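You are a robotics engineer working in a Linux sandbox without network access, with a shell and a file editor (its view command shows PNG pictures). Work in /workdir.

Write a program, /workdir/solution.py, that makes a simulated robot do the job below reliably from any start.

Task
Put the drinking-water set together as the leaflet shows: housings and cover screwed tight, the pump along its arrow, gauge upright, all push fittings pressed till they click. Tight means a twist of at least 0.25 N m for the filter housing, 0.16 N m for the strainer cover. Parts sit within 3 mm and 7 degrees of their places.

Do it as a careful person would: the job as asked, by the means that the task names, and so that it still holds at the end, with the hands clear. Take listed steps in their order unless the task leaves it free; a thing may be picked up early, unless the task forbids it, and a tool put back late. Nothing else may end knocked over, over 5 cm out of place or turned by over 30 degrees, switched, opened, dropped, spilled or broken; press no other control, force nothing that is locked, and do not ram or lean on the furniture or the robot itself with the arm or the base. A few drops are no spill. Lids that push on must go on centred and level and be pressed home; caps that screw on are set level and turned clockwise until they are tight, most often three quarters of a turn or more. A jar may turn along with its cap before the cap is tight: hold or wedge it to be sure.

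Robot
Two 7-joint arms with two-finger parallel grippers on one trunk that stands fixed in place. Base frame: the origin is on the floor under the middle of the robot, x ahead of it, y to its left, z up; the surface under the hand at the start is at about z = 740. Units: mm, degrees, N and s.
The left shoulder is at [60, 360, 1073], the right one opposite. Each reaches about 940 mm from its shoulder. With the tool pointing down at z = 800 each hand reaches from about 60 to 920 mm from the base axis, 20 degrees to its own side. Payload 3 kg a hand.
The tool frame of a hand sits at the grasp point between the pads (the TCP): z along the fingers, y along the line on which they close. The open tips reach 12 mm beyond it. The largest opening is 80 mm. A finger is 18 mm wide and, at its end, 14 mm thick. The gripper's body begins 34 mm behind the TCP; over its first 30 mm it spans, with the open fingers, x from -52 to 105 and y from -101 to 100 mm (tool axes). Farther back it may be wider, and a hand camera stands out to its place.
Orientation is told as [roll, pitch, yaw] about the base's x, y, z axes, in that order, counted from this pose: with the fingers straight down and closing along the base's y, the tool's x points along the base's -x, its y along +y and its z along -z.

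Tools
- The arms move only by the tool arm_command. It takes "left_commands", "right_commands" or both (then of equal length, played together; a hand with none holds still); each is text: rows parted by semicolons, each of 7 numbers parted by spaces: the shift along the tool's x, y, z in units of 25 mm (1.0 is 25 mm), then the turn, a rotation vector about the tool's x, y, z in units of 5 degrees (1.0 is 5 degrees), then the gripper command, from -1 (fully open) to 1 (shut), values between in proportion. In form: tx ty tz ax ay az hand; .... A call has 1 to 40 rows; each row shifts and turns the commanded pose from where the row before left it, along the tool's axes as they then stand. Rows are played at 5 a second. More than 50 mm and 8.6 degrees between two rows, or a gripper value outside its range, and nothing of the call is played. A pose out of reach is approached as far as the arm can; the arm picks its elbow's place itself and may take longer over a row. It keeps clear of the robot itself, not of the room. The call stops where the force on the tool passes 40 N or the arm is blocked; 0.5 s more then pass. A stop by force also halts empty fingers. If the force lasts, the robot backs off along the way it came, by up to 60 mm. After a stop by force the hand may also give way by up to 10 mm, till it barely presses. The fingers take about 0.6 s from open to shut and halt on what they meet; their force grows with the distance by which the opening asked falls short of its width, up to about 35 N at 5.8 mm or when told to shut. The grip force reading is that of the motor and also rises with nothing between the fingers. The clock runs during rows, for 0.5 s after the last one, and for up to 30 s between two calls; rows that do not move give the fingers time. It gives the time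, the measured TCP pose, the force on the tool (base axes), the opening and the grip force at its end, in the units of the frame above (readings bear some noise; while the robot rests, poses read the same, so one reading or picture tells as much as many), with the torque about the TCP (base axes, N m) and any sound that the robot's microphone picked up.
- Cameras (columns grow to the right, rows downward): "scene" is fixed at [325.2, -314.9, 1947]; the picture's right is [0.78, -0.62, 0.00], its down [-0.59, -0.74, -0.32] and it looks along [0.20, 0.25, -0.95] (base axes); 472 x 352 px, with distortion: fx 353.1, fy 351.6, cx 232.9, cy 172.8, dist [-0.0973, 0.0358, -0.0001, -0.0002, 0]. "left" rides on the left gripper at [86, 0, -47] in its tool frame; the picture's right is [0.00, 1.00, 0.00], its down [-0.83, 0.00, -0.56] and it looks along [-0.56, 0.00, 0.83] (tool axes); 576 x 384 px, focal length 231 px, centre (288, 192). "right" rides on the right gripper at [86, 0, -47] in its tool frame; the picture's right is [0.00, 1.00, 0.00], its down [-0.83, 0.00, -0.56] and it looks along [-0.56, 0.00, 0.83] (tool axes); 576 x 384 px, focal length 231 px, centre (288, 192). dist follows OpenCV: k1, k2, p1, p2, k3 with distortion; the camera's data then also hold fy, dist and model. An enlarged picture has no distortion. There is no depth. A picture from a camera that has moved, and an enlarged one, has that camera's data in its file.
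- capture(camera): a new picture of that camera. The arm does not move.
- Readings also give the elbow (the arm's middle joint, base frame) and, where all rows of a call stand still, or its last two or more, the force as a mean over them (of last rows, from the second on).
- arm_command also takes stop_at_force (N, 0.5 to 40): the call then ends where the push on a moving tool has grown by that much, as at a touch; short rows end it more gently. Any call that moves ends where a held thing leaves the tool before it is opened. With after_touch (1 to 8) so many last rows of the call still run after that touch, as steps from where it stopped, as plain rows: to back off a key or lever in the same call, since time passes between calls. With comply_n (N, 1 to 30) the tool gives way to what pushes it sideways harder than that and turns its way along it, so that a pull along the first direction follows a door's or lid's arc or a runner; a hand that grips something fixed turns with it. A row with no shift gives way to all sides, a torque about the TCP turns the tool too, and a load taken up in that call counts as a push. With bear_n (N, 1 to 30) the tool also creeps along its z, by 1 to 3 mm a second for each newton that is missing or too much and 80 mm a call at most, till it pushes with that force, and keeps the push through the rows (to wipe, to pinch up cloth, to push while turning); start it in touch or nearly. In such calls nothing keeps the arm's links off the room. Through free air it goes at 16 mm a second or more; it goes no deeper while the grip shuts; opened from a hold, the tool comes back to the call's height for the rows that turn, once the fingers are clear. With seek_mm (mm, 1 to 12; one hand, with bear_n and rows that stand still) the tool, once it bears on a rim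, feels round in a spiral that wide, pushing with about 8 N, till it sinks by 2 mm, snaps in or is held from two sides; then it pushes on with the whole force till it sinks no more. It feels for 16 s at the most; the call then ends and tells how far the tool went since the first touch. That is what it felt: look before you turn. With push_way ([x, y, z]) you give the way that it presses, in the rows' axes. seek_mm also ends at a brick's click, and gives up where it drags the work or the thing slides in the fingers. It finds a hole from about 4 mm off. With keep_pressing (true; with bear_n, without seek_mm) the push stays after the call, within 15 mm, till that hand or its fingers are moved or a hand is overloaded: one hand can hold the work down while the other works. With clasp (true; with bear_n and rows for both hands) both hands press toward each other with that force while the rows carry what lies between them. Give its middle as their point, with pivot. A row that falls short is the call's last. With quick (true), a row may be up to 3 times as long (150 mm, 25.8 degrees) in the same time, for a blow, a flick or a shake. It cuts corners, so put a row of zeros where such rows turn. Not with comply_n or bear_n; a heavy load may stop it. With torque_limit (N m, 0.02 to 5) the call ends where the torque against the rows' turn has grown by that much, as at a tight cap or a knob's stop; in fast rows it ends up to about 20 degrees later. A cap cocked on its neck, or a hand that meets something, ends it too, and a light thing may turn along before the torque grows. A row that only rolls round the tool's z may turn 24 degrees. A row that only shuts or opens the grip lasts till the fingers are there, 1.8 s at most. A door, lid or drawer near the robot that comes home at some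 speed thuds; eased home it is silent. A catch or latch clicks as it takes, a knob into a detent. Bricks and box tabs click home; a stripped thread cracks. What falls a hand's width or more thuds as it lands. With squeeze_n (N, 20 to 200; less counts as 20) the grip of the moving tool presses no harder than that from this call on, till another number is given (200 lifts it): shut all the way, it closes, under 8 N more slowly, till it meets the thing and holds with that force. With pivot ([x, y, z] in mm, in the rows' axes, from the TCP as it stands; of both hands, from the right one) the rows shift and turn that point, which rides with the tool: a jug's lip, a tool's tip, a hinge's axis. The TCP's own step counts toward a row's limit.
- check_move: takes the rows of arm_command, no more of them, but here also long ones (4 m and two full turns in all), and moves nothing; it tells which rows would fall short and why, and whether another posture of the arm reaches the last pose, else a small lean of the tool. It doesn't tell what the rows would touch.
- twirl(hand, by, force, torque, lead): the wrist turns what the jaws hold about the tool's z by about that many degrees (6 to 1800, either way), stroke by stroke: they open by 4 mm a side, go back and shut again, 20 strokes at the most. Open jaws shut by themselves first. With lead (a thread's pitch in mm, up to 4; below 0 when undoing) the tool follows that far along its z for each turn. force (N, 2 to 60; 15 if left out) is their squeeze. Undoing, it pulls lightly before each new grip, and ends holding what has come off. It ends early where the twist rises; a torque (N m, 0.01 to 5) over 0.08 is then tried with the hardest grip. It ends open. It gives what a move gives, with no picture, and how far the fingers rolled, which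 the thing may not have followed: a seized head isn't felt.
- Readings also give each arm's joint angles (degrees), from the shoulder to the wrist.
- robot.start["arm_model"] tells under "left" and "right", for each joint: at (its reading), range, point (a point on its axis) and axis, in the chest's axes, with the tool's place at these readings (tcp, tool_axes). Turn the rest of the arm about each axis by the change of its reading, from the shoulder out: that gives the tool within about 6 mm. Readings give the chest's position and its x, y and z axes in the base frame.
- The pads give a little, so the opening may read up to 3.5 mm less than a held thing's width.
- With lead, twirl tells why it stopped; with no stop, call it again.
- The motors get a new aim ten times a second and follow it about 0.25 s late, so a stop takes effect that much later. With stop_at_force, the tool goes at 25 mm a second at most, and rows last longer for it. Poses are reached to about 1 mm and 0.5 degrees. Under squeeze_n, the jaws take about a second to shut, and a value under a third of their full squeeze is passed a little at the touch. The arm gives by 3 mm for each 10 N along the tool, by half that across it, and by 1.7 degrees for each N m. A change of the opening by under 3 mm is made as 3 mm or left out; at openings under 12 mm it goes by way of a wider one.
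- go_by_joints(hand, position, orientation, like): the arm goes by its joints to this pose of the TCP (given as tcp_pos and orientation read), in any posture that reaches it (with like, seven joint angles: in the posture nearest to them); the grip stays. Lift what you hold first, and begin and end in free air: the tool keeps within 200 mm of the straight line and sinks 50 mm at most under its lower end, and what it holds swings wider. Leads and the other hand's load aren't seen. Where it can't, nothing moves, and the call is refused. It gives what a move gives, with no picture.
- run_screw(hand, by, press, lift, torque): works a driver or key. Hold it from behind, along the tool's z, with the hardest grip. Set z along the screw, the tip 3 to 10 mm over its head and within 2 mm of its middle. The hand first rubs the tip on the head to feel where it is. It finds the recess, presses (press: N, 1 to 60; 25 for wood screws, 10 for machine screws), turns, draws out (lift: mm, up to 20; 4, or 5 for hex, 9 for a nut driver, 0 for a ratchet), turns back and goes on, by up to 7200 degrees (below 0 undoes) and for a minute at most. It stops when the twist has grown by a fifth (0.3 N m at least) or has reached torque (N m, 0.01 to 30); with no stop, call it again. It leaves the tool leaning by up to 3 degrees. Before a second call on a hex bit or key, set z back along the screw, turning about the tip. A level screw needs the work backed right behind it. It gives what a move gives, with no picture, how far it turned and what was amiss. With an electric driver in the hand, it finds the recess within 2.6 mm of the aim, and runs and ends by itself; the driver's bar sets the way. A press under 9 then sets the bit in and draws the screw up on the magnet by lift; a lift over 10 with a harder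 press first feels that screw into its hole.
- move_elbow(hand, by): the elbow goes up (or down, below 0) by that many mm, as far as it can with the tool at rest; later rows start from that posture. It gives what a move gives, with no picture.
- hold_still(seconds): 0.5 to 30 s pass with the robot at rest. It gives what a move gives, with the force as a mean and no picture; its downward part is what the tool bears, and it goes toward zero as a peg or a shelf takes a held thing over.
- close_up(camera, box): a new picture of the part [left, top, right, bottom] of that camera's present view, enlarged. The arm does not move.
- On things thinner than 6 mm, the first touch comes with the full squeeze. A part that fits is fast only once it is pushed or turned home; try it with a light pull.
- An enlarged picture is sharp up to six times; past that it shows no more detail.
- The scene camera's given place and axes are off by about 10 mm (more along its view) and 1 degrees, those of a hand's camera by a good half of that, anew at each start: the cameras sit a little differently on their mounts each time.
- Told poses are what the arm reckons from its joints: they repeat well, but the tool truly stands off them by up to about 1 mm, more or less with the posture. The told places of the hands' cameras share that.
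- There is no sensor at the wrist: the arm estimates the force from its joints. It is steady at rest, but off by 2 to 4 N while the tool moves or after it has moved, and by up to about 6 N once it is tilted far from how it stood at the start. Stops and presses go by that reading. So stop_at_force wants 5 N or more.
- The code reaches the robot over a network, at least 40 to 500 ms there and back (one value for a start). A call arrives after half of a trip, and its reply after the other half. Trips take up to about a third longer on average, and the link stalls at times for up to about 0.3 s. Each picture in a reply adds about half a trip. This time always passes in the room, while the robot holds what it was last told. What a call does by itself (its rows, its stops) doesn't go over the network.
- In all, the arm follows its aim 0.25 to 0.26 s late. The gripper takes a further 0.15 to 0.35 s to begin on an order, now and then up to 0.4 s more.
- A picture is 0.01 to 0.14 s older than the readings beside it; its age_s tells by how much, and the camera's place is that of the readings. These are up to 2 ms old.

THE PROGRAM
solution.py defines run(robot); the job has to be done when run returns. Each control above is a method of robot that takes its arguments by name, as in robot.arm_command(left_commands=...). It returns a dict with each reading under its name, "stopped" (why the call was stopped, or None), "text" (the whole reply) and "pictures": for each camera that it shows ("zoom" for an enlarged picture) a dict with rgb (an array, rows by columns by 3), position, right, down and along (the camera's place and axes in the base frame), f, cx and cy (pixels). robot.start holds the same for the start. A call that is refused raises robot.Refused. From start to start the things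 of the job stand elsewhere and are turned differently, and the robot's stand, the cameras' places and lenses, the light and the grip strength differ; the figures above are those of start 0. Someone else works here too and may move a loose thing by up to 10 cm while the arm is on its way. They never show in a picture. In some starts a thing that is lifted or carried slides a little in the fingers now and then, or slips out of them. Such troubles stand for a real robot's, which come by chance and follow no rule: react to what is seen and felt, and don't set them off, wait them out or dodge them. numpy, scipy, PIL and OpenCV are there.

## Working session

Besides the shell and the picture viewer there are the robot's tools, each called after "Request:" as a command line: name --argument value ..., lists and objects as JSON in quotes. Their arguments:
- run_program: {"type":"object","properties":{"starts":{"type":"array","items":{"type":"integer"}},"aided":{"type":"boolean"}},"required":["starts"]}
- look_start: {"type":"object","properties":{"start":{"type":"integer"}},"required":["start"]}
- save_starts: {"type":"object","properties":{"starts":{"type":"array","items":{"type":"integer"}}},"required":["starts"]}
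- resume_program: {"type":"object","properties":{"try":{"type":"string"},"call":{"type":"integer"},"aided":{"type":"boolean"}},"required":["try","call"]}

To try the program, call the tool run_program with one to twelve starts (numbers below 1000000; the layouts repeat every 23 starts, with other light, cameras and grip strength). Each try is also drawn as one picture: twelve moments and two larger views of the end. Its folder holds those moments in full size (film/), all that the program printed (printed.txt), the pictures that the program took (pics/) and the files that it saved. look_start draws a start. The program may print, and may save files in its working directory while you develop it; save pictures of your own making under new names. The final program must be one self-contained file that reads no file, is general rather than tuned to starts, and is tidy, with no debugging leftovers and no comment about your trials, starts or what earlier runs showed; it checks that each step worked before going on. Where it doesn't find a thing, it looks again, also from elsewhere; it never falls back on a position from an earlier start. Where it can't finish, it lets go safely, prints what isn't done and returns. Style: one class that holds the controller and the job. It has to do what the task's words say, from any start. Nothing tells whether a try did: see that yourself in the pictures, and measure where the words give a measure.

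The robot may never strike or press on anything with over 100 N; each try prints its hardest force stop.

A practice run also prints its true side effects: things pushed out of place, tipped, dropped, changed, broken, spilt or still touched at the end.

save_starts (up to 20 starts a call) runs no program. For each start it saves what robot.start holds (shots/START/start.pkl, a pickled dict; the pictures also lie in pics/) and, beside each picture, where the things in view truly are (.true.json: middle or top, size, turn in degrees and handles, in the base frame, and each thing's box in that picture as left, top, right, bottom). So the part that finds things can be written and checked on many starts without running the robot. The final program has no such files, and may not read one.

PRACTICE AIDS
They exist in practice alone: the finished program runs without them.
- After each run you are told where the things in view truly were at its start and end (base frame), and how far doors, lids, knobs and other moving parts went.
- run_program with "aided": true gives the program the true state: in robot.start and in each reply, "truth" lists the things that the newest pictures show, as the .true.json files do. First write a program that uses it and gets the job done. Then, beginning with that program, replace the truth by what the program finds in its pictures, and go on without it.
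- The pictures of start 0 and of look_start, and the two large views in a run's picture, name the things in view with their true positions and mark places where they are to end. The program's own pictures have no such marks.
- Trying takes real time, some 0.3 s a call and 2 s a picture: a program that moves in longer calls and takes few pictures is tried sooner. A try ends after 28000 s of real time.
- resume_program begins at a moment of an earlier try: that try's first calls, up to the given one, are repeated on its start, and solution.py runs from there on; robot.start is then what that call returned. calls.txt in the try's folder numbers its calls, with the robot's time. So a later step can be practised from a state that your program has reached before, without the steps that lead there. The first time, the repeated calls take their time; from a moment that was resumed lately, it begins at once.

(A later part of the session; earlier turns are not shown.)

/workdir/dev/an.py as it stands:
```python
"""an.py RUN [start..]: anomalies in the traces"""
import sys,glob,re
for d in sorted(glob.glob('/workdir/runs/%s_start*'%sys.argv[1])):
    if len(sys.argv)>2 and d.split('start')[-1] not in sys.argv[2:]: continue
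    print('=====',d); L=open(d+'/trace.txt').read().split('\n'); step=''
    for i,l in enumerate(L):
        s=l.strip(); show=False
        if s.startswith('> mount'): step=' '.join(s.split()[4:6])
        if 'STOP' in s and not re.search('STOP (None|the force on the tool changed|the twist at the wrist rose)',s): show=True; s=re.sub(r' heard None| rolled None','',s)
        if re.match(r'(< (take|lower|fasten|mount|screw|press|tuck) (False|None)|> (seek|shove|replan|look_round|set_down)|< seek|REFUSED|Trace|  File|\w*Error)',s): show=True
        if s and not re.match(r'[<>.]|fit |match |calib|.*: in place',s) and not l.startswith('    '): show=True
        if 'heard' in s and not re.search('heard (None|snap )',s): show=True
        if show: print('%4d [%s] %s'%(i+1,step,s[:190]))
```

Request:
run_program --starts '[91,90,87,80,82,85]'

```text
start 91: the program ran to its end; ended at 1794 s after 859 calls; force stops 0; side effects: none; picture: runs/075_start91/film.png
truly, at the start (base frame, mm): seal ring middle [569.0, 282.0, 750.0], turned -99.0 degrees; white cartridge middle [591.0, 69.0, 775.0], turned -102.0 degrees; seal ring middle [658.0, 268.0, 750.0], turned -99.0 degrees; black cartridge middle [657.0, 352.0, 775.0], turned 21.0 degrees; seal ring middle [747.0, 254.0, 750.0], turned -99.0 degrees; orange cartridge middle [535.0, -104.0, 775.0], turned -86.0 degrees; strainer mesh middle [581.0, -25.0, 757.0], turned 2.0 degrees; filter housing middle [773.0, -496.0, 768.0], turned -104.0 degrees; filter housing middle [953.0, -495.0, 768.0], turned 12.0 degrees; filter housing middle [920.0, 216.0, 768.0], turned -176.0 degrees; strainer cover middle [875.0, -72.0, 760.0], turned 7.0 degrees; water pump middle [833.0, -392.0, 765.0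], turned 37.0 degrees; link pipe middle [854.0, -225.0, 748.0], turned -64.0 degrees; blue hose tail middle [416.0, -404.0, 749.0], turned 67.0 degrees; link pipe middle [617.0, -313.0, 748.0], turned -78.0 degrees; green hose tail middle [491.0, -454.0, 749.0], turned -144.0 degrees
truly, at the end (base frame, mm): seal ring middle [762.0, -239.0, 766.0], turned 167.0 degrees; white cartridge middle [762.0, -63.0, 819.0], turned 121.0 degrees; seal ring middle [763.0, -63.0, 766.0], turned 71.0 degrees; black cartridge middle [763.0, -150.0, 819.0], turned -142.0 degrees; seal ring middle [762.0, -149.0, 766.0], turned 165.0 degrees; orange cartridge middle [761.0, -238.0, 819.0], turned -113.0 degrees; strainer mesh middle [676.0, -13.0, 795.0], turned 35.0 degrees; filter housing middle [762.0, -150.0, 821.0], turned -121.0 degrees; filter housing middle [762.0, -62.0, 821.0], turned -121.0 degrees; filter housing middle [762.0, -238.0, 821.0], turned -81.0 degrees; strainer cover middle [675.0, -13.0, 792.0], turned 102.0 degrees; water pump middle [675.0, -150.0, 789.0], turned -90.0 degrees; link pipe middle [675.0, -95.0, 820.0], turned 90.0 degrees; blue hose tail middle [762.0, 2.0, 794.0], turned -7.0 degrees; link pipe middle [675.0, -206.0, 820.0], turned 90.0 degrees; green hose tail middle [762.0, -302.0, 794.0], turned -177.0 degrees
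the arm was stopped: stopped in row 3 (right hand): the held thing left the tool; the commanded pose is now the measured one
looking for the strainer mesh
the set is together
cpu 82 calls 859

start 90: the program ran to its end; ended at 1605 s after 879 calls; force stops 0; side effects: none; picture: runs/075_start90/film.png
truly, at the start (base frame, mm): seal ring middle [567.0, 323.0, 750.0], turned -94.0 degrees; white cartridge middle [467.0, 44.0, 775.0], turned 52.0 degrees; seal ring middle [656.0, 316.0, 750.0], turned -94.0 degrees; black cartridge middle [796.0, 79.0, 775.0], turned 82.0 degrees; seal ring middle [746.0, 309.0, 750.0], turned -94.0 degrees; orange cartridge middle [797.0, 190.0, 775.0], turned 73.0 degrees; strainer mesh middle [589.0, 165.0, 757.0], turned -54.0 degrees; filter housing middle [838.0, -347.0, 768.0], turned -78.0 degrees; filter housing middle [659.0, -557.0, 768.0], turned -21.0 degrees; filter housing middle [896.0, 262.0, 768.0], turned -141.0 degrees; strainer cover middle [787.0, -33.0, 760.0], turned 11.0 degrees; water pump middle [732.0, -343.0, 765.0], turned -137.0 degrees; link pipe middle [465.0, -116.0, 748.0], turned 9.0 degrees; blue hose tail middle [553.0, -83.0, 749.0], turned -32.0 degrees; link pipe middle [381.0, -192.0, 748.0], turned -148.0 degrees; green hose tail middle [746.0, -462.0, 749.0], turned 159.0 degrees
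truly, at the end (base frame, mm): seal ring middle [712.0, 38.0, 766.0], turned -166.0 degrees; white cartridge middle [711.0, 37.0, 819.0], turned 90.0 degrees; seal ring middle [712.0, -139.0, 766.0], turned 54.0 degrees; black cartridge middle [713.0, -50.0, 819.0], turned 104.0 degrees; seal ring middle [712.0, -51.0, 766.0], turned -154.0 degrees; orange cartridge middle [713.0, -138.0, 819.0], turned 2.0 degrees; strainer mesh middle [625.0, 87.0, 795.0], turned -36.0 degrees; filter housing middle [712.0, -50.0, 821.0], turned -44.0 degrees; filter housing middle [712.0, 38.0, 821.0], turned -138.0 degrees; filter housing middle [712.0, -138.0, 821.0], turned -57.0 degrees; strainer cover middle [625.0, 87.0, 792.0], turned 97.0 degrees; water pump middle [625.0, -50.0, 789.0], turned -90.0 degrees; link pipe middle [625.0, -106.0, 820.0], turned 90.0 degrees; blue hose tail middle [712.0, 102.0, 794.0], turned -67.0 degrees; link pipe middle [625.0, 5.0, 820.0], turned 90.0 degrees; green hose tail middle [712.0, -202.0, 794.0], turned 180.0 degrees
looking for the blue hose tail
the set is together
cpu 123 calls 879

start 87: the program ran to its end; ended at 815 s after 375 calls; force stops 0; side effects: none; picture: runs/075_start87/film.png
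truly, at the start (base frame, mm): seal ring middle [529.0, 300.0, 750.0], turned -103.0 degrees; white cartridge middle [720.0, 431.0, 775.0], turned 85.0 degrees; seal ring middle [617.0, 279.0, 750.0], turned -103.0 degrees; black cartridge middle [367.0, 158.0, 775.0], turned -157.0 degrees; seal ring middle [704.0, 258.0, 750.0], turned -103.0 degrees; orange cartridge middle [932.0, 355.0, 775.0], turned 107.0 degrees; filter housing middle [540.0, -202.0, 768.0], turned -94.0 degrees; filter housing middle [866.0, -531.0, 768.0], turned -39.0 degrees; filter housing middle [802.0, 18.0, 768.0], turned -91.0 degrees; strainer cover middle [803.0, 236.0, 760.0], turned -12.0 degrees; water pump middle [748.0, -441.0, 765.0], turned -119.0 degrees; link pipe middle [351.0, -381.0, 748.0], turned 137.0 degrees; blue hose tail middle [788.0, -276.0, 749.0], turned -86.0 degrees; link pipe middle [654.0, -572.0, 748.0], turned -18.0 degrees; green hose tail middle [466.0, -349.0, 749.0], turned 76.0 degrees; pressure gauge middle [452.0, -216.0, 760.0], turned -55.0 degrees
truly, at the end (base frame, mm): seal ring middle [712.0, -139.0, 766.0], turned 55.0 degrees; white cartridge middle [712.0, 37.0, 819.0], turned 47.0 degrees; seal ring middle [713.0, -51.0, 766.0], turned -158.0 degrees; black cartridge middle [713.0, -50.0, 819.0], turned 92.0 degrees; seal ring middle [712.0, 38.0, 766.0], turned -164.0 degrees; orange cartridge middle [713.0, -138.0, 819.0], turned 109.0 degrees; strainer mesh middle [503.0, 99.0, 757.0], turned -11.0 degrees; filter housing middle [712.0, -138.0, 821.0], turned -138.0 degrees; filter housing middle [712.0, 38.0, 821.0], turned -137.0 degrees; filter housing middle [712.0, -50.0, 821.0], turned -151.0 degrees; strainer cover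 middle [803.0, 236.0, 760.0], turned -12.0 degrees; water pump middle [748.0, -441.0, 765.0], turned -119.0 degrees; link pipe middle [351.0, -381.0, 748.0], turned 137.0 degrees; blue hose tail middle [788.0, -276.0, 749.0], turned -86.0 degrees; link pipe middle [654.0, -572.0, 748.0], turned -18.0 degrees; green hose tail middle [466.0, -349.0, 749.0], turned 76.0 degrees
stopped: there is no way to fetch the strainer mesh
not done: strainer mesh, strainer cover, pump, link pipe, link pipe, blue hose tail, green hose tail, gauge
cpu 221 calls 375

start 80: the program ran to its end; ended at 329 s after 222 calls; force stops 1, the hardest at 40 N; side effects: none; picture: runs/075_start80/film.png
truly, at the start (base frame, mm): seal ring middle [503.0, 308.0, 750.0], turned -93.0 degrees; white cartridge middle [697.0, 140.0, 775.0], turned 90.0 degrees; seal ring middle [593.0, 303.0, 750.0], turned -93.0 degrees; black cartridge middle [587.0, 405.0, 775.0], turned -91.0 degrees; seal ring middle [683.0, 299.0, 750.0], turned -93.0 degrees; orange cartridge middle [862.0, 271.0, 775.0], turned -64.0 degrees; strainer mesh middle [793.0, 268.0, 757.0], turned 143.0 degrees; filter housing middle [819.0, -527.0, 768.0], turned 133.0 degrees; filter housing middle [874.0, -377.0, 768.0], turned 56.0 degrees; filter housing middle [569.0, 206.0, 768.0], turned 149.0 degrees; strainer cover middle [546.0, -17.0, 760.0], turned -98.0 degrees; water pump middle [443.0, -103.0, 765.0], turned -28.0 degrees; link pipe middle [473.0, -550.0, 748.0], turned -99.0 degrees; blue hose tail middle [697.0, -347.0, 749.0], turned -87.0 degrees; link pipe middle [471.0, -227.0, 748.0], turned -25.0 degrees; green hose tail middle [720.0, -427.0, 749.0], turned 168.0 degrees
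truly, at the end (base frame, mm): seal ring middle [713.0, -11.0, 766.0], turned -42.0 degrees; white cartridge middle [712.0, -12.0, 819.0], turned 66.0 degrees; seal ring middle [712.0, -100.0, 766.0], turned 116.0 degrees; black cartridge middle [713.0, -100.0, 819.0], turned 105.0 degrees; seal ring middle [712.0, -189.0, 766.0], turned 54.0 degrees; orange cartridge middle [862.0, 271.0, 775.0], turned -64.0 degrees; strainer mesh middle [793.0, 268.0, 757.0], turned 143.0 degrees; filter housing middle [819.0, -527.0, 768.0], turned 133.0 degrees; filter housing middle [874.0, -377.0, 768.0], turned 56.0 degrees; filter housing middle [449.0, 187.0, 768.0], turned -120.0 degrees; strainer cover middle [546.0, -17.0, 760.0], turned -98.0 degrees; water pump middle [443.0, -103.0, 765.0], turned -28.0 degrees; link pipe middle [473.0, -550.0, 748.0], turned -99.0 degrees; blue hose tail middle [697.0, -347.0, 749.0], turned -87.0 degrees; link pipe middle [471.0, -227.0, 748.0], turned -25.0 degrees; green hose tail middle [720.0, -427.0, 749.0], turned 168.0 degrees
looking for the orange cartridge
stopped: there is no way to fetch the orange cartridge
not done: orange cartridge, filter housing, filter housing, filter housing, strainer mesh, strainer cover, pump, link pipe, link pipe, blue hose tail, green hose tail, gauge
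cpu 43 calls 222

start 82: the program ran to its end; ended at 1236 s after 602 calls; force stops 0; side effects: none; picture: runs/075_start82/film.png
truly, at the start (base frame, mm): seal ring middle [550.0, 354.0, 750.0], turned -63.0 degrees; white cartridge middle [471.0, 88.0, 775.0], turned 98.0 degrees; seal ring middle [630.0, 394.0, 750.0], turned -63.0 degrees; black cartridge middle [824.0, 182.0, 775.0], turned -93.0 degrees; seal ring middle [711.0, 435.0, 750.0], turned -63.0 degrees; orange cartridge middle [493.0, 25.0, 775.0], turned 75.0 degrees; strainer mesh middle [534.0, 138.0, 757.0], turned -95.0 degrees; filter housing middle [766.0, -485.0, 768.0], turned -91.0 degrees; filter housing middle [826.0, -334.0, 768.0], turned -95.0 degrees; filter housing middle [670.0, 251.0, 768.0], turned 101.0 degrees; strainer cover middle [397.0, 81.0, 760.0], turned 141.0 degrees; water pump middle [811.0, -70.0, 765.0], turned -130.0 degrees; link pipe middle [425.0, -491.0, 748.0], turned -4.0 degrees; blue hose tail middle [424.0, -32.0, 749.0], turned -130.0 degrees; link pipe middle [707.0, -296.0, 748.0], turned 9.0 degrees; green hose tail middle [397.0, -342.0, 749.0], turned -13.0 degrees
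truly, at the end (base frame, mm): seal ring middle [712.0, 37.0, 766.0], turned -162.0 degrees; white cartridge middle [712.0, 38.0, 819.0], turned 55.0 degrees; seal ring middle [711.0, -51.0, 766.0], turned 107.0 degrees; black cartridge middle [713.0, -50.0, 819.0], turned -110.0 degrees; seal ring middle [712.0, -138.0, 766.0], turned 74.0 degrees; orange cartridge middle [713.0, -138.0, 819.0], turned -54.0 degrees; strainer mesh middle [626.0, 87.0, 795.0], turned -78.0 degrees; filter housing middle [712.0, -50.0, 821.0], turned -67.0 degrees; filter housing middle [712.0, -138.0, 822.0], turned -72.0 degrees; filter housing middle [712.0, 38.0, 821.0], turned 72.0 degrees; strainer cover middle [625.0, 87.0, 792.0], turned 91.0 degrees; water pump middle [625.0, -50.0, 789.0], turned -90.0 degrees; link pipe middle [425.0, -491.0, 748.0], turned -4.0 degrees; blue hose tail middle [424.0, -32.0, 749.0], turned -130.0 degrees; link pipe middle [707.0, -296.0, 748.0], turned 9.0 degrees; green hose tail middle [397.0, -342.0, 749.0], turned -13.0 degrees
stopped: the arm was stopped: stopped in row 3 (left hand): the force on the tool changed by as much as was asked; the commanded pose now lies on the row's line, as far along as the tool got
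not done: pump, link pipe, link pipe, blue hose tail, green hose tail, gauge
cpu 62 calls 602

start 85: the program ran to its end; ended at 1510 s after 831 calls; force stops 0; side effects: none; picture: runs/075_start85/film.png
truly, at the start (base frame, mm): seal ring middle [565.0, 355.0, 750.0], turned -90.0 degrees; white cartridge middle [541.0, 425.0, 775.0], turned -101.0 degrees; seal ring middle [655.0, 355.0, 750.0], turned -90.0 degrees; black cartridge middle [443.0, -27.0, 775.0], turned 78.0 degrees; seal ring middle [745.0, 355.0, 750.0], turned -90.0 degrees; orange cartridge middle [618.0, 190.0, 775.0], turned 137.0 degrees; strainer mesh middle [824.0, 418.0, 757.0], turned -65.0 degrees; filter housing middle [798.0, -320.0, 768.0], turned -67.0 degrees; filter housing middle [924.0, -421.0, 768.0], turned 76.0 degrees; filter housing middle [815.0, 272.0, 768.0], turned -19.0 degrees; strainer cover middle [489.0, 170.0, 760.0], turned -82.0 degrees; water pump middle [407.0, -158.0, 765.0], turned -90.0 degrees; link pipe middle [409.0, -374.0, 748.0], turned 103.0 degrees; blue hose tail middle [536.0, -2.0, 749.0], turned -170.0 degrees; link pipe middle [686.0, -395.0, 748.0], turned -18.0 degrees; green hose tail middle [509.0, -292.0, 749.0], turned 25.0 degrees
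truly, at the end (base frame, mm): seal ring middle [712.0, -50.0, 766.0], turned 109.0 degrees; white cartridge middle [712.0, 37.0, 819.0], turned -156.0 degrees; seal ring middle [713.0, -138.0, 766.0], turned 70.0 degrees; black cartridge middle [712.0, -50.0, 819.0], turned -30.0 degrees; seal ring middle [712.0, 37.0, 766.0], turned -154.0 degrees; orange cartridge middle [713.0, -138.0, 819.0], turned -12.0 degrees; strainer mesh middle [625.0, 88.0, 795.0], turned -102.0 degrees; filter housing middle [712.0, -50.0, 821.0], turned -68.0 degrees; filter housing middle [712.0, -138.0, 821.0], turned -108.0 degrees; filter housing middle [712.0, 38.0, 821.0], turned 73.0 degrees; strainer cover middle [625.0, 87.0, 792.0], turned 92.0 degrees; water pump middle [625.0, -50.0, 789.0], turned -90.0 degrees; link pipe middle [625.0, 5.0, 820.0], turned 90.0 degrees; blue hose tail middle [712.0, 102.0, 794.0], turned 26.0 degrees; link pipe middle [625.0, -105.0, 820.0], turned 90.0 degrees; green hose tail middle [712.0, -202.0, 794.0], turned 98.0 degrees
looking for the green hose tail
the set is together
cpu 102 calls 831
```

```bash
cd /workdir; python3 dev/an.py 075; tail -40 runs/075_start82/trace.txt | cut -c1-220
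```

```text
===== /workdir/runs/075_start80
  78 [1 seal] . arm_command {} c=93 t=152.4 tcp [711.9 -12.5 781.5] F [ 1.4 -1.1  1.5] w 53.8 STOP the force on the tool passed its limit at 40 N (
 155 [5 orange] > seek t=274 c=189 orange cartridge
 156 [5 orange] looking for the orange cartridge
 159 [5 orange] < seek True None
 160 [5 orange] stopped: there is no way to fetch the orange cartridge
 161 [5 orange] not done: orange cartridge, filter housing, filter housing, filter housing, strainer mesh, strainer cover, pump, link pipe, link pipe, blue hose tail, green hose tail, gauge
 162 [5 orange] cpu 43 calls 222
===== /workdir/runs/075_start82
 102 [2 seal] > replan_held t=220 c=118 grip off [-4.9  0.3 -1.9] [-0.1 -2.2 -0.1]
 373 [11 pump] > replan_held t=1190 c=575 grip off [0.3 0.4 6.8] [-0.8  1.1  2.8]
 393 [11 pump] stopped: the arm was stopped: stopped in row 3 (left hand): the force on the tool changed by as much as was asked; the commanded pose now lies on the row's line, as far along as the tool got
 394 [11 pump] not done: pump, link pipe, link pipe, blue hose tail, green hose tail, gauge
 395 [11 pump] cpu 62 calls 602
===== /workdir/runs/075_start85
 294 [10 strainer] REFUSED go_by_joints it found no way there; nothing moved
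 437 [15 green] > seek t=1388 c=749 green hose tail
 438 [15 green] looking for the green hose tail
 439 [15 green] > look_round t=1388 c=749 [386.5 -40.  740. ]
 441 [15 green] < seek False [385.3 -34.  749. ] ax[100.   0.  -0.] yaw-178
 442 [15 green] < take False [385.3 -34.  749. ] ax[100.   0.  -0.] yaw-178 w 80.0
 467 [16 gauge] < take False [ 724.8 -298.   741.7] ax[  0.   0. 100.] yaw-155 w 58.0
 490 [16 gauge] the set is together
 491 [16 gauge] cpu 102 calls 831
===== /workdir/runs/075_start87
  19 [] > look_round t=50 c=32 [502.5  98.7 740.6]
 244 [9 strainer] stopped: there is no way to fetch the strainer mesh
 245 [9 strainer] not done: strainer mesh, strainer cover, pump, link pipe, link pipe, blue hose tail, green hose tail, gauge
 246 [9 strainer] cpu 221 calls 375
===== /workdir/runs/075_start90
  54 [] < take False [814.4 -27.1 760.3] ax[-98. -20.  -1.] yaw12 w 50.0
  76 [] > replan_held t=108 c=45 grip off [  0.7  -0.1 -20.6] [ -75.9   -0.  -163.1]
 284 [8 filter] < take False [855.1 228.7 767.5] ax[77. 63.  0.] yaw7 w 71.1
 364 [10 strainer] < take False [ 444.4 -330.5  760.5] ax[-50.  87.  -0.] yaw-58 w 62.3
 492 [14 blue] > seek t=1419 c=754 blue hose tail
 493 [14 blue] looking for the blue hose tail
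 494 [14 blue] > look_round t=1419 c=754 [396.5 200.  740. ]
 496 [14 blue] < seek False [396.8 207.5 749.8] ax[100.  -5.   0.] yaw-3
 497 [14 blue] < take False [396.8 207.5 749.8] ax[100.  -5.   0.] yaw-3 w 79.9
 521 [15 green] < take False [ 738.1 -483.4  749.4] ax[36. 93.  0.] yaw68 w 40.1
 566 [16 gauge] the set is together
 567 [16 gauge] cpu 123 calls 879
===== /workdir/runs/075_start91
  84 [0 seal] > replan_held t=216 c=100 grip off [0.2 0.5 5.5] [ 0.2 -3.7 -0.4]
 191 [6 filter] REFUSED go_by_joints it found no way there; nothing moved
 256 [8 filter] < take False [868.2 212.6 768.6] ax[100.   6.   0.] yaw2 w 65.6
 317 [9 strainer] . arm_command {} c=482 t=1036.3 tcp [581.6 -25.3 842.5] F [1.  0.6 1.7] w 18.8 STOP the held thing left the tool; the commanded pose
 318 [9 strainer] the arm was stopped: stopped in row 3 (right hand): the held thing left the tool; the commanded pose is now the measured one
 319 [9 strainer] > seek t=1038 c=483 strainer mesh
 320 [9 strainer] looking for the strainer mesh
 321 [9 strainer] > look_round t=1038 c=483 [581.4 -25.3 740. ]
 323 [9 strainer] < seek False [604.6 -85.4 751.7] ax[-79. -61.   0.] yaw-142
 416 [12 link] < lower False off [0.3 0.3 6.3] F [1.6 0.2 1.2]
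 421 [12 link] . arm_command {'bear_n': 8, 'seek_mm': 4, 'push_way': [0.6347305132022677, -0.010789045507282186, 0.7726582505267305]} c=673 t=1457.0 tcp [665.9 -94.8 832.7] F [ 0.7 -1.4  2.8] w 69.0 STOP i
 527 [16 gauge] the set is together
 528 [16 gauge] cpu 82 calls 859
    < screw True
  < fasten True [ 0.9 -1.4  8.8]
< mount True
strainer cover: in place
> mount t=1168 c=561 11 pump
  > bring t=1168 c=561 pump left 15h>15h mode 3 cost 1.3 last True from [440. 200. 740.] ax[ -0.   0. 100.] yaw120 to [625.7 -50.  765.7] ax[  0.  -0. 100.] yaw-0
      fit pic56  score 0.64 n584 [ 0.3  0.4 -1.5  0.4  0.  -0.1]
      fit pic56  score 0.53 n594 [ 0.2  0.4 -1.4  0.1  0.  -0.1]
      fit pic56  score 0.65 n584 [ 0.1 -0.1 -0.5  0.4 -0.   0. ]
      fit pic56  score 0.53 n596 [-0.  -0.1 -0.3  0.1  0.   0.1]
      . arm_command {'squeeze_n': 200} c=570 t=1181.2 tcp [440.5 200.3 792.1] F [-0.7  3.1  8. ] w 73.6 heard None rolled None STOP None
    < take True [440.3 200.5 740.3] ax[ -0.  -1. 100.] yaw120 w 73.6
    fit pic57  score 0.32 n450 [ 0.7  0.3  3.   0.5  0.1 -0.5]
    fit pic57  score 0.23 n486 [ 2.  -0.2  1.3  0.   0.7  0.2]
    fit pic57  score 0.32 n450 [-0.   0.3  1.1  0.6 -1.4 -0.4]
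    fit pic57  score 0.36 n499 [-2.1  0.4  1.9  1.1  0.5 -1.4]
    fit pic57  score 0.53 n462 [-1.8  0.4  5.7  0.8 -1.1 -2.8]
    > replan_held t=1190 c=575 grip off [0.3 0.4 6.8] [-0.8  1.1  2.8]
    < replan_held True
    fit pic58  score 0.53 n551 [-0.3 -0.6  0.7 -0.3 -0.9 -0.8]
    fit pic58  score 0.39 n551 [-0.3 -0.4  0.5  0.3 -0.8 -0.5]
    fit pic58  score 0.54 n550 [-0.1 -0.2  0.3 -0.6 -0.1 -0.5]
    fit pic58  score 0.40 n548 [-0.1 -0.1 -0.   0.1 -0.  -0.2]
    fit pic58  score 0.54 n550 [-0.2 -0.8  0.6 -0.6 -1.  -1.3]
    fit pic58 plate score 0.67 n242 [ 0.2 -0.5  0.3 -0.   0.  -0. ]
    < lower True off [ 0.3  0.  -2.4] F [-2.2 -0.1 -1.3]
  < bring True
    fit pic59  score 0.67 n527 [ 0.5 -0.1 -0.2 -0.9 -1.   0.3]
    fit pic59  score 0.55 n520 [ 0.5  0.3 -0.4  0.3 -1.2 -0.2]
    fit pic59  score 0.64 n506 [-0.2 -0.1 -0.2 -0.3  0.2  0.2]
    fit pic59  score 0.53 n492 [ 0.1 -0.1  0.3 -0.3 -0.   0.1]
    > press t=1205 c=587 
      fit pic60 plate score 0.57 n393 [-0.1  0.   0.7 -0.   0.  -0. ]
      . arm_command {'stop_at_force': 6} c=596 t=1223.0 tcp [625.2 -50.9 812.2] F [-0.2 -0.3  0.4] w 0.0 heard None rolled None STOP the force on the tool changed by as much as was 
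      . arm_command {'bear_n': 16, 'push_way': [0.0017453283658983088, -0.0, 0.9999984769132877]} c=597 t=1225.4 tcp [625.4 -51.1 811.9] F [-4.9  2.8 15.9] w 0.0 heard None rolled None STOP None
      . arm_command {'bear_n': 24, 'push_way': [0.0017453283658983088, 2.117582368135751e-22, 0.9999984769132877]} c=598 t=1227.8 tcp [624.9 -50.7 810.6] F [-10.    7.3  24.4] w 0.0 heard snap rolled None STOP None
      . arm_command {'stop_at_force': 20} c=599 t=1229.1 tcp [625.3 -50.6 810.6] F [0.1 1.2 0.9] w 0.0 heard None rolled None STOP the force on the tool changed by as much as was 
stopped: the arm was stopped: stopped in row 3 (left hand): the force on the tool changed by as much as was asked; the commanded pose now lies on the row's line, as far along as the tool got
not done: pump, link pipe, link pipe, blue hose tail, green hose tail, gauge
cpu 62 calls 602
```

```bash
cd /workdir && cat src/60_room.py
```

```text
# ---------------------------------------------------------------- room for the hand

MAP_CORNER, MAP_CELL, MAP_SIZE = np.array([100.0, -900.0]), 2.0, (600, 900)
MARGINS, MARGIN_COSTS = (2, 4, 8, 16), (np.inf, 2.0, 1.0, 0.3)
LEG_COST, LIFT = 5.0, 110.0


def height_maps(things, floor=TABLE, filled=None):
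    """The heights of the things' tops, for each margin once, raised and widened by it.

    Posts and sockets that go into or round the thing filled are left out.
    """
    heights = np.zeros(MAP_SIZE, np.float32)
    for thing in things:
        back = inverse(thing.frame)
        for solid in thing.sort.solids:
            corners = carry(thing.frame, solid.corners)
            top = np.append(corners.mean(0)[:2], corners[:, 2].max())
            if filled and distance_to(filled.sort.solids, carry(inverse(filled.frame), top)) < 0:
                continue
            low, high = np.clip((np.array([corners.min(0), corners.max(0)])[:, :2] - MAP_CORNER) // MAP_CELL + [[0], [2]], 0, MAP_SIZE).astype(int)
            window = heights[low[0]:high[0], low[1]:high[1]]
            cells = MAP_CORNER + MAP_CELL * (low + np.moveaxis(np.indices(window.shape), 0, -1))
            enter, leave = crossing(solid, carry(back, np.insert(cells, 2, top[2], axis=2)), -back[:3, 2])
            window[:] = np.maximum(window, (top[2] - enter) * (enter < leave))
    discs = [cv2.getStructuringElement(cv2.MORPH_ELLIPSE, (int(2 * margin / MAP_CELL) + 1,) * 2) for margin in MARGINS]
    return [np.maximum(cv2.dilate(heights, disc) + margin / 2, floor) for disc, margin in zip(discs, MARGINS)]


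def headroom(maps, points):
    """For each map and each set of points, how far the set stays over the map."""
    cells = np.clip(np.rint((points[..., :2] - MAP_CORNER) / MAP_CELL), 0, np.array(MAP_SIZE) - 1).astype(np.int32)
    index = cells[..., 0] * MAP_SIZE[1] + cells[..., 1]
    return np.array([(points[..., 2] - heights.ravel()[index]).min(-1) for heights in maps])


def band(profile, low, high, spacing, axis=1):
    """Points on the skin of a profile that is drawn out along a main axis."""
    corners = np.array(profile, float)
    rim = np.vstack([np.linspace(a, b, int(np.ceil(norm(b - a) / spacing)), endpoint=False) for a, b in zip(corners, np.roll(corners, 1, 0))])
    return np.vstack([np.insert(rim, axis, at, axis=1) for at in np.linspace(low, high, int(np.ceil((high - low) / spacing)) + 1)])


FINGER = np.vstack([band([(x, z) for x, _, z in solid.corners[[0, 1, 5, 4]]], *solid.corners[[0, 2], 1], 7) for solid in finger_solids(0)[3:]])
PALM = np.vstack([band([(-20, -34), (20, -34), (20, -55), (-20, -55)], -102, 102, 11),
                  band([(-22, -70), (22, -70), (25, -118), (-25, -118)], -102, 102, 17),
                  band([(46, 12), (23, 104), (-23, 104), (-46, 12), (-43, -20), (-24, -41), (0, -47), (24, -41), (43, -20)], -160, -104, 14, axis=2),
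                  band([(-52, -45), (-20, -45), (-20, -85), (-52, -85)], -17, 17, 12),
                  band([(100, -52), (112, -71), (93, -85), (20, -102), (20, -90), (76, -66)], -17, 17, 12),
                  *(circle(49, (0, 0, z), count=12) for z in (-180, -205, -230, -260, -290))])
BOWL = np.vstack([circle(np.cos(dip), (0, 0, -np.sin(dip)), count=count) for dip, count in ((0, 12), (0.7, 10), (1.3, 4))])


def hand_points(tools, *openings):
    """Points on the hand at tool poses, with the fingers at each of the openings."""
    fingers = [carry(tools, FINGER * (1, side, 1)) + side * np.reshape(opening, (-1, 1, 1)) / 2 * tools[:, None, :3, 1]
               for opening in openings for side in (-1, 1)]
    return np.concatenate([carry(tools, PALM)] + fingers, 1)


def wrist_points(arm):
    """Points on the lower side of the wrist and the forearm."""
    forearm = arm.elbow - arm.wrist
    return np.concatenate([(arm.wrist + share * forearm)[:, None] + radius * BOWL for share, radius in ((0, 85), (0.3, 75), (0.6, 75))], 1)


def backed_off(tools, distance=35.0):
    """Tool poses drawn back as steeply as the fingers can slide off what is between them."""
    return shifted(tools, distance * unit(Z - tools[..., 2:3, 1] * tools[..., :3, 1]))


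def awkwardness(tools):
    """What speaks against tool poses that lean far or have the camera below the fingers."""
    tilts = angle_between(tools[:, :3, 2], -Z)
    return (tilts / 75) ** 2 + 6 * ramp(tilts, 50, 80) + np.maximum(-tools[:, 2, 0], 0)


def tool_costs(maps, tools, widths, openings):
    """For each hand and tool pose how awkward it is to come down there; inf where it can't be done."""
    widths, openings = (np.broadcast_to(values, len(tools)) for values in (widths, openings))
    costs = np.where(reach_left(tools) > 0, awkwardness(tools), np.inf)
    for part in batches(np.isfinite(costs).any(0)):
        touching = headroom(maps, hand_points(tools[part], widths[part], openings[part])) < 1
        costs[:, part] += np.where(touching.T, MARGIN_COSTS, 0).max(1)
    for part in batches(np.isfinite(costs).any(0) & (np.abs(tools[:, 2, 1]) > 0.1)):
        costs[:, part] += np.where(headroom(maps[:1], hand_points(backed_off(tools[part]), openings[part]))[0] < 1, np.inf, 0)
    for cost, hand in zip(costs, SIDES):
        for lift in (0, LIFT):
            for part in batches(np.isfinite(cost)):
                stance = posture(hand, shifted(tools[part], lift * Z))
                clear = headroom(maps[-1:], wrist_points(arm_at(hand, stance.joints)))[0] > 0
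                cost[part] += np.where(clear, 0.25 * stance.strain, np.inf)
    return costs


def batches(chosen, size=1000):
    numbers = np.flatnonzero(chosen)
    return [numbers[first:first + size] for first in range(0, len(numbers), size)]


def plan_route(maps, hand, joints, tool, openings, load):
    """Joint readings along the lowest way by the joints to over a tool pose; None if no way is clear.

    The way begins over the tool's present place. load: the points of a held thing in the tool's frame.
    """
    start = arm_at(hand, joints).tool
    levels = np.arange(min(start[2, 3], tool[2, 3]), 1150, 20.0)
    ends = [posture(hand, shifted(end, np.maximum(levels - end[2, 3], 0)[:, None] * Z), like)
            for end, like in ((start, joints), (tool, posture(hand, tool).joints))]
    for level, first, last, strain in zip(levels, ends[0].joints, ends[1].joints, ends[0].strain + ends[1].strain):
        path = np.linspace(joints if level <= start[2, 3] else first, last, 37)
        arm = arm_at(hand, path)
        points = np.concatenate([hand_points(arm.tool, *openings), wrist_points(arm), carry(arm.tool, load)], 1)
        if np.isfinite(strain) and headroom(maps[-1:], points).min() > 12:
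            return path
    return None


# ---------------------------------------------------------------- planning

def misgivings(tools, failed):
    """What speaks against tool poses that are like some that have failed."""
    probes = [(0, 50, 0), (0, -50, 0), (0, 0, -100)]
    return sum(4 * ramp(norm(carry(tools, probes) - carry(tool, probes)).max(-1), 30, 8) for tool in failed)


def hold_costs(maps, sort, holds, frames, steepest, letting_go=False, failed=()):
    """For a thing at each of the poses and each mode (a hand and a hold): the cost and the tool's pose.

    steepest: how far the line on which the jaws close may slope.
    """
    spins = pose(axes=about(2, np.arange(sort.spins) * 360 / sort.spins))
    tools = frames[:, None, None] @ spins @ np.array([hold.frame for hold in holds])[:, None]
    slopes = np.abs(tools[..., 2, 1])
    usable = (slopes < steepest) & (tools[..., 2, 2] < -0.2)
    widths, openings, extras = np.array([(hold.release - 9, hold.release, hold.cost) if letting_go else (hold.width, hold.opening, hold.cost)
                                         for hold in holds]).T[:, np.nonzero(usable)[1]]
    costs = np.full((len(SIDES),) + usable.shape, np.inf)
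    costs[:, usable] = tool_costs(maps, tools[usable], widths, openings) + extras / 2 + 6 * slopes[usable] + misgivings(tools[usable], failed)
    tools = np.take_along_axis(tools[None], costs.argmin(-1)[..., None, None, None], 3)[:, :, :, 0]
    return Record(costs=np.hstack(costs.min(-1)), tools=np.concatenate(tools, 1))


def body_points(thing):
    """Points a little inside a resting thing's skin."""
    model = thing.sort.shape
    points = carry(thing.frame, np.vstack([outline(model, 1e4 * axis)[0] for axis in (X, Y)]))
    return points - 4 * unit((points - carry(thing.frame, model.middle)) * (1, 1, 0)) + 3 * Z


def odd_pick(maps, thing, lengthwise):
    """The best grasp of a lying round thing among all places, leans and rolls, also askew, so that the closing jaws turn it."""
    own, skin = height_maps([thing], floor=0)[:1], carry(inverse(thing.frame), body_points(thing))
    body, random = max(thing.sort.solids, key=lambda solid: (solid.half[0], solid.half[2])), np.random.default_rng(0)
    if lengthwise:
        width, radius = 2 * thing.sort.shape.middle[2], thing.sort.solids[0].radii[0]
        ranges = [(width / 2,) * 2, (90, 90), (-radius - 8, radius + 8), (-15, 15)]
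    else:
        width, radius, room = 2 * body.half[0], 0, body.half[2] - 0.3 * body.half.min()
        ranges = [(body.centre[2] - room, body.centre[2] + room), (25, 155), (0, 0), (-30, 30)]
    low, high = np.array(ranges + [heading(-thing.frame[2]) + (-32, 32) * np.ones(2), (0, 11), (-6, 6), (width + 7, min(width + 24, 80)), (-1, 1)]).T
    trials = random.uniform(low, high, (5000, len(low)))
    for share in (0.15, 0.1, 0.06, 0.04, 0.02, 0.01, 0):
        height, lean, sideways, skew, spin, offset, aside, opening, flip = trials.T
        frames = pose(axes=about(2, spin)) @ pose(np.c_[-offset, sideways, height], about(1, -lean) @ DOWN @ about(2, 180 * (flip > 0) + 90 * lengthwise))
        tools = thing.frame @ frames
        tools = pose(tools[:, :3, 3] + aside[:, None] * tools[:, :3, 1] * (1, 1, 0), about(2, skew) @ tools[:, :3, :3])
        points = hand_points(tools, opening, width)
        gaps = [headroom(maps[:1], points)[0] - 2, headroom(own, hand_points(tools, opening))[0] - 1,
                headroom(maps[:1], carry(tools @ inverse(frames), skin))[0], reach_left(tools).max(0) - 3]
        bite = np.minimum(12 * np.sin(np.radians(lean)) + 9 * np.abs(np.cos(np.radians(lean))) - offset, 9 - np.abs(sideways)) + radius
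        flaws = 5 * ramp(bite, 9, 1) ** 2 + np.abs(skew) / 10 + np.abs(aside) / 6 + np.abs(height - body.centre[2]) / 40 + 6 * np.abs(tools[:, 2, 1])
        flaws += misgivings(tools, thing.failed)
        marks = flaws + awkwardness(tools) + 2 * (headroom(maps[1:2], points)[0] < 1) + 3 * np.sqrt(np.maximum(-np.array(gaps), 0)).sum(0)
        best = np.argsort(marks)[:150]
        trials = np.vstack([trials[best], np.clip(random.normal(np.repeat(trials[best], 9, 0), share * (high - low)), low, high)])
    costs = tool_costs(maps, tools[best], width, opening[best]) + np.where(np.min(gaps, 0) > -0.5, 1 + flaws, np.inf)[best]
    number = costs.min(0).argmin()
    opening = opening[best[number]]
    return Record(hold=Record(frame=frames[best[number]], width=width, opening=opening, release=min(width + 10, opening), cost=4.0),
                  costs=costs[:, number], tool=tools[best[number]])


def pick_costs(others, thing, thorough=True):
    """The holds for taking a thing and, for each mode, the cost and the tool's pose."""
    sort, maps = thing.sort, height_maps(others)
    usual = hold_costs(maps, sort, sort.holds, thing.frame[None], 0.55, failed=thing.failed)
    odd = Record(hold=sort.holds[0], costs=np.inf, tool=np.eye(4))
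    if thorough and usual.costs.min() > 3.5 and sort.spins == ROUND and abs(thing.frame[2, 2]) < 0.3:
        ways = (False, True)[:1 + (sort.shape.middle[2] < 36)]
        odd = min((odd_pick(maps, thing, lengthwise) for lengthwise in ways), key=lambda pick: pick.costs.min())
    ends = len(sort.holds) * np.array([1, 2])
    return Record(holds=sort.holds + [odd.hold], costs=np.insert(usual.costs[0], ends, odd.costs), tools=np.insert(usual.tools[0], ends, odd.tool, 0))


def pick_cost(others, thing, thorough=True):
    return pick_costs(others, thing, thorough).costs.min()


def lay_poses(maps, sort, count=12):
    """Poses in which a thing may be put down on the roomiest spots of the table."""
    room = cv2.distanceTransform(np.uint8(maps[0] <= TABLE), cv2.DIST_L2, 5)[::5, ::5] * MAP_CELL
    grid = MAP_CORNER + 5 * MAP_CELL * np.moveaxis(np.indices(room.shape), 0, -1)
    near = (grid[..., 0] > 380) & (shoulder_distance(grid) < 700) & (np.abs(grid[..., 1]) < 480)
    appeal = np.where(near & (room > min(sort.shape.reach, 45) + 22), np.minimum(room, 100) - 0.2 * norm(grid - (520, 0)), -np.inf)
    frames = []
    while count and np.isfinite(appeal.max()):
        cell = np.unravel_index(appeal.argmax(), appeal.shape)
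        for rest in sort.rests[:sort.lays]:
            repeats = sort.spins if abs(rest[2, 2]) > 0.99 else 1
            frames += [resting(sort.shape, turn(yaw * Z) @ rest, grid[cell], TABLE) for yaw in np.arange(0, 360 / repeats, 30)]
        appeal[norm(grid - grid[cell]) < 80] = -np.inf
        count -= 1
    return np.array(frames).reshape(-1, 4, 4)


def plan_leg(others, sort, holds, starting, goal, lay=False):
    """The next carry on the cheapest way to the goal; None if there is no way.

    starting: what it costs to begin in each mode. With lay, this carry has to end on the table.
    """
    final = hold_costs(height_maps(others, filled=Record(sort=sort, frame=goal)), sort, holds, goal[None], 0.55, letting_go=True)
    onward, direct = np.full(len(starting), np.inf), final.costs[0] + (np.inf if lay else 0)
    if (starting + direct).min() > starting.min() + LEG_COST:
        maps = height_maps(others)
        spots = lay_poses(maps, sort)
        laid = hold_costs(maps, sort, holds, spots, 0.2)
        for _ in range(3 * bool(len(spots))):
            remaining = (laid.costs + np.minimum(final.costs[0], onward)).min(1) + LEG_COST * (3 if sort is GAUGE else 1)
            onward = (laid.costs + remaining[:, None]).min(0)
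    total = starting + np.minimum(direct, onward)
    mode = total.argmin()
    if not np.isfinite(total[mode]):
        return None
    hold, last = holds[mode % len(holds)], direct[mode] <= onward[mode]
    tool = final.tools[0, mode] if last else laid.tools[(laid.costs[:, mode] + remaining).argmin(), mode]
    return Record(cost=total[mode], mode=mode, hand=list(SIDES)[mode // len(holds)], hold=hold, last=last, target=tool @ inverse(hold.frame))


def pushers(middle, way, top):
    """Tool poses and openings for pushing a thing one way, each at many places along that way."""
    bearings = [heading(middle - shoulder) for shoulder in SHOULDERS.values()]
    bearings = [0, *bearings, *(bearing + wrap(4 * (heading(way) - bearing)) / 4 for bearing in bearings)]
    axes = np.array([turn(bearing * Z) @ turn(-tilt * Y) @ DOWN @ turn(yaw * Z)
                     for bearing in np.unique(np.round(bearings)) for tilt in (0, 12, 22, 30, 38) for yaw in range(0, 360, 90)])
    for opening in (0.0, 80.0):
        lowest = hand_points(pose(axes=axes), opening)[..., 2].min(1)
        for height in (2.5, 0.3 * (top - TABLE), 0.55 * (top - TABLE)):
            places = middle * (1, 1, 0) + (TABLE + height - lowest)[:, None, None] * Z + np.arange(-96, 50, 3.0)[:, None] * way
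            yield from ((tools, opening) for tools in pose(places, axes[:, None]))


def plan_push(others, thing):
    """A straight push with the fingers that leaves a thing where it can be taken; None if there is none."""
    sort, middle, hull = thing.sort, carry(thing.frame, thing.sort.shape.middle), carry(thing.frame, thing.sort.shape.hull)
    maps, own, best = height_maps(others), height_maps([thing], floor=0)[:1], None
    body, distances = body_points(thing), np.arange(10, 220, 10.0)
    for axis in thing.frame[:3, :3].T[np.abs(thing.frame[2, :3]) < 0.5]:
        rolls = sort.spins == ROUND and abs(axis @ thing.frame[:3, 2]) + abs(thing.frame[2, 2]) < 0.5
        for way in unit(np.outer((1, -1), axis * (1, 1, 0))):
            free = np.minimum.accumulate(headroom(maps[:1], body + distances[:, None, None] * way)[0]) > 0
            gains = np.array([pick_cost(others, Record(sort=sort, frame=shifted(thing.frame, distance * way), failed=[]), False) + distance / 30 + 3 * rolls
                              if clear and distance % 20 == 0 else np.inf for distance, clear in zip(distances, free)])
            if not np.isfinite(gains.min()):
                continue
            for tools, opening in pushers(middle, way, hull[:, 2].max()):
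                gaps = headroom(own, hand_points(tools, opening))[0]
                starts = np.flatnonzero((np.minimum(gaps[:-7], gaps[1:-6]) > 0) & (gaps[2:-5] <= 0) & (gaps[7:] < -8))
                for start in tools[starts]:
                    path = shifted(start, np.append(0, distances + 7)[:, None] * way)
                    if headroom(maps[:1], hand_points(path[:1], opening)).min() < 1:
                        continue
                    totals = np.maximum.accumulate(tool_costs(maps, path, opening, opening), 1)[:, 1:] + gains
                    totals += opening / 40 + 10 * np.abs(start[:3, :2].T @ way).min()
                    side, index = np.unravel_index(totals.argmin(), totals.shape)
                    if totals.min() < (best.cost if best else np.inf):
                        best = Record(cost=totals.min(), hand=list(SIDES)[side], opening=opening, tool=start, end=path[index + 1],
                                      target=shifted(thing.frame, distances[index] * way))
    return best
```

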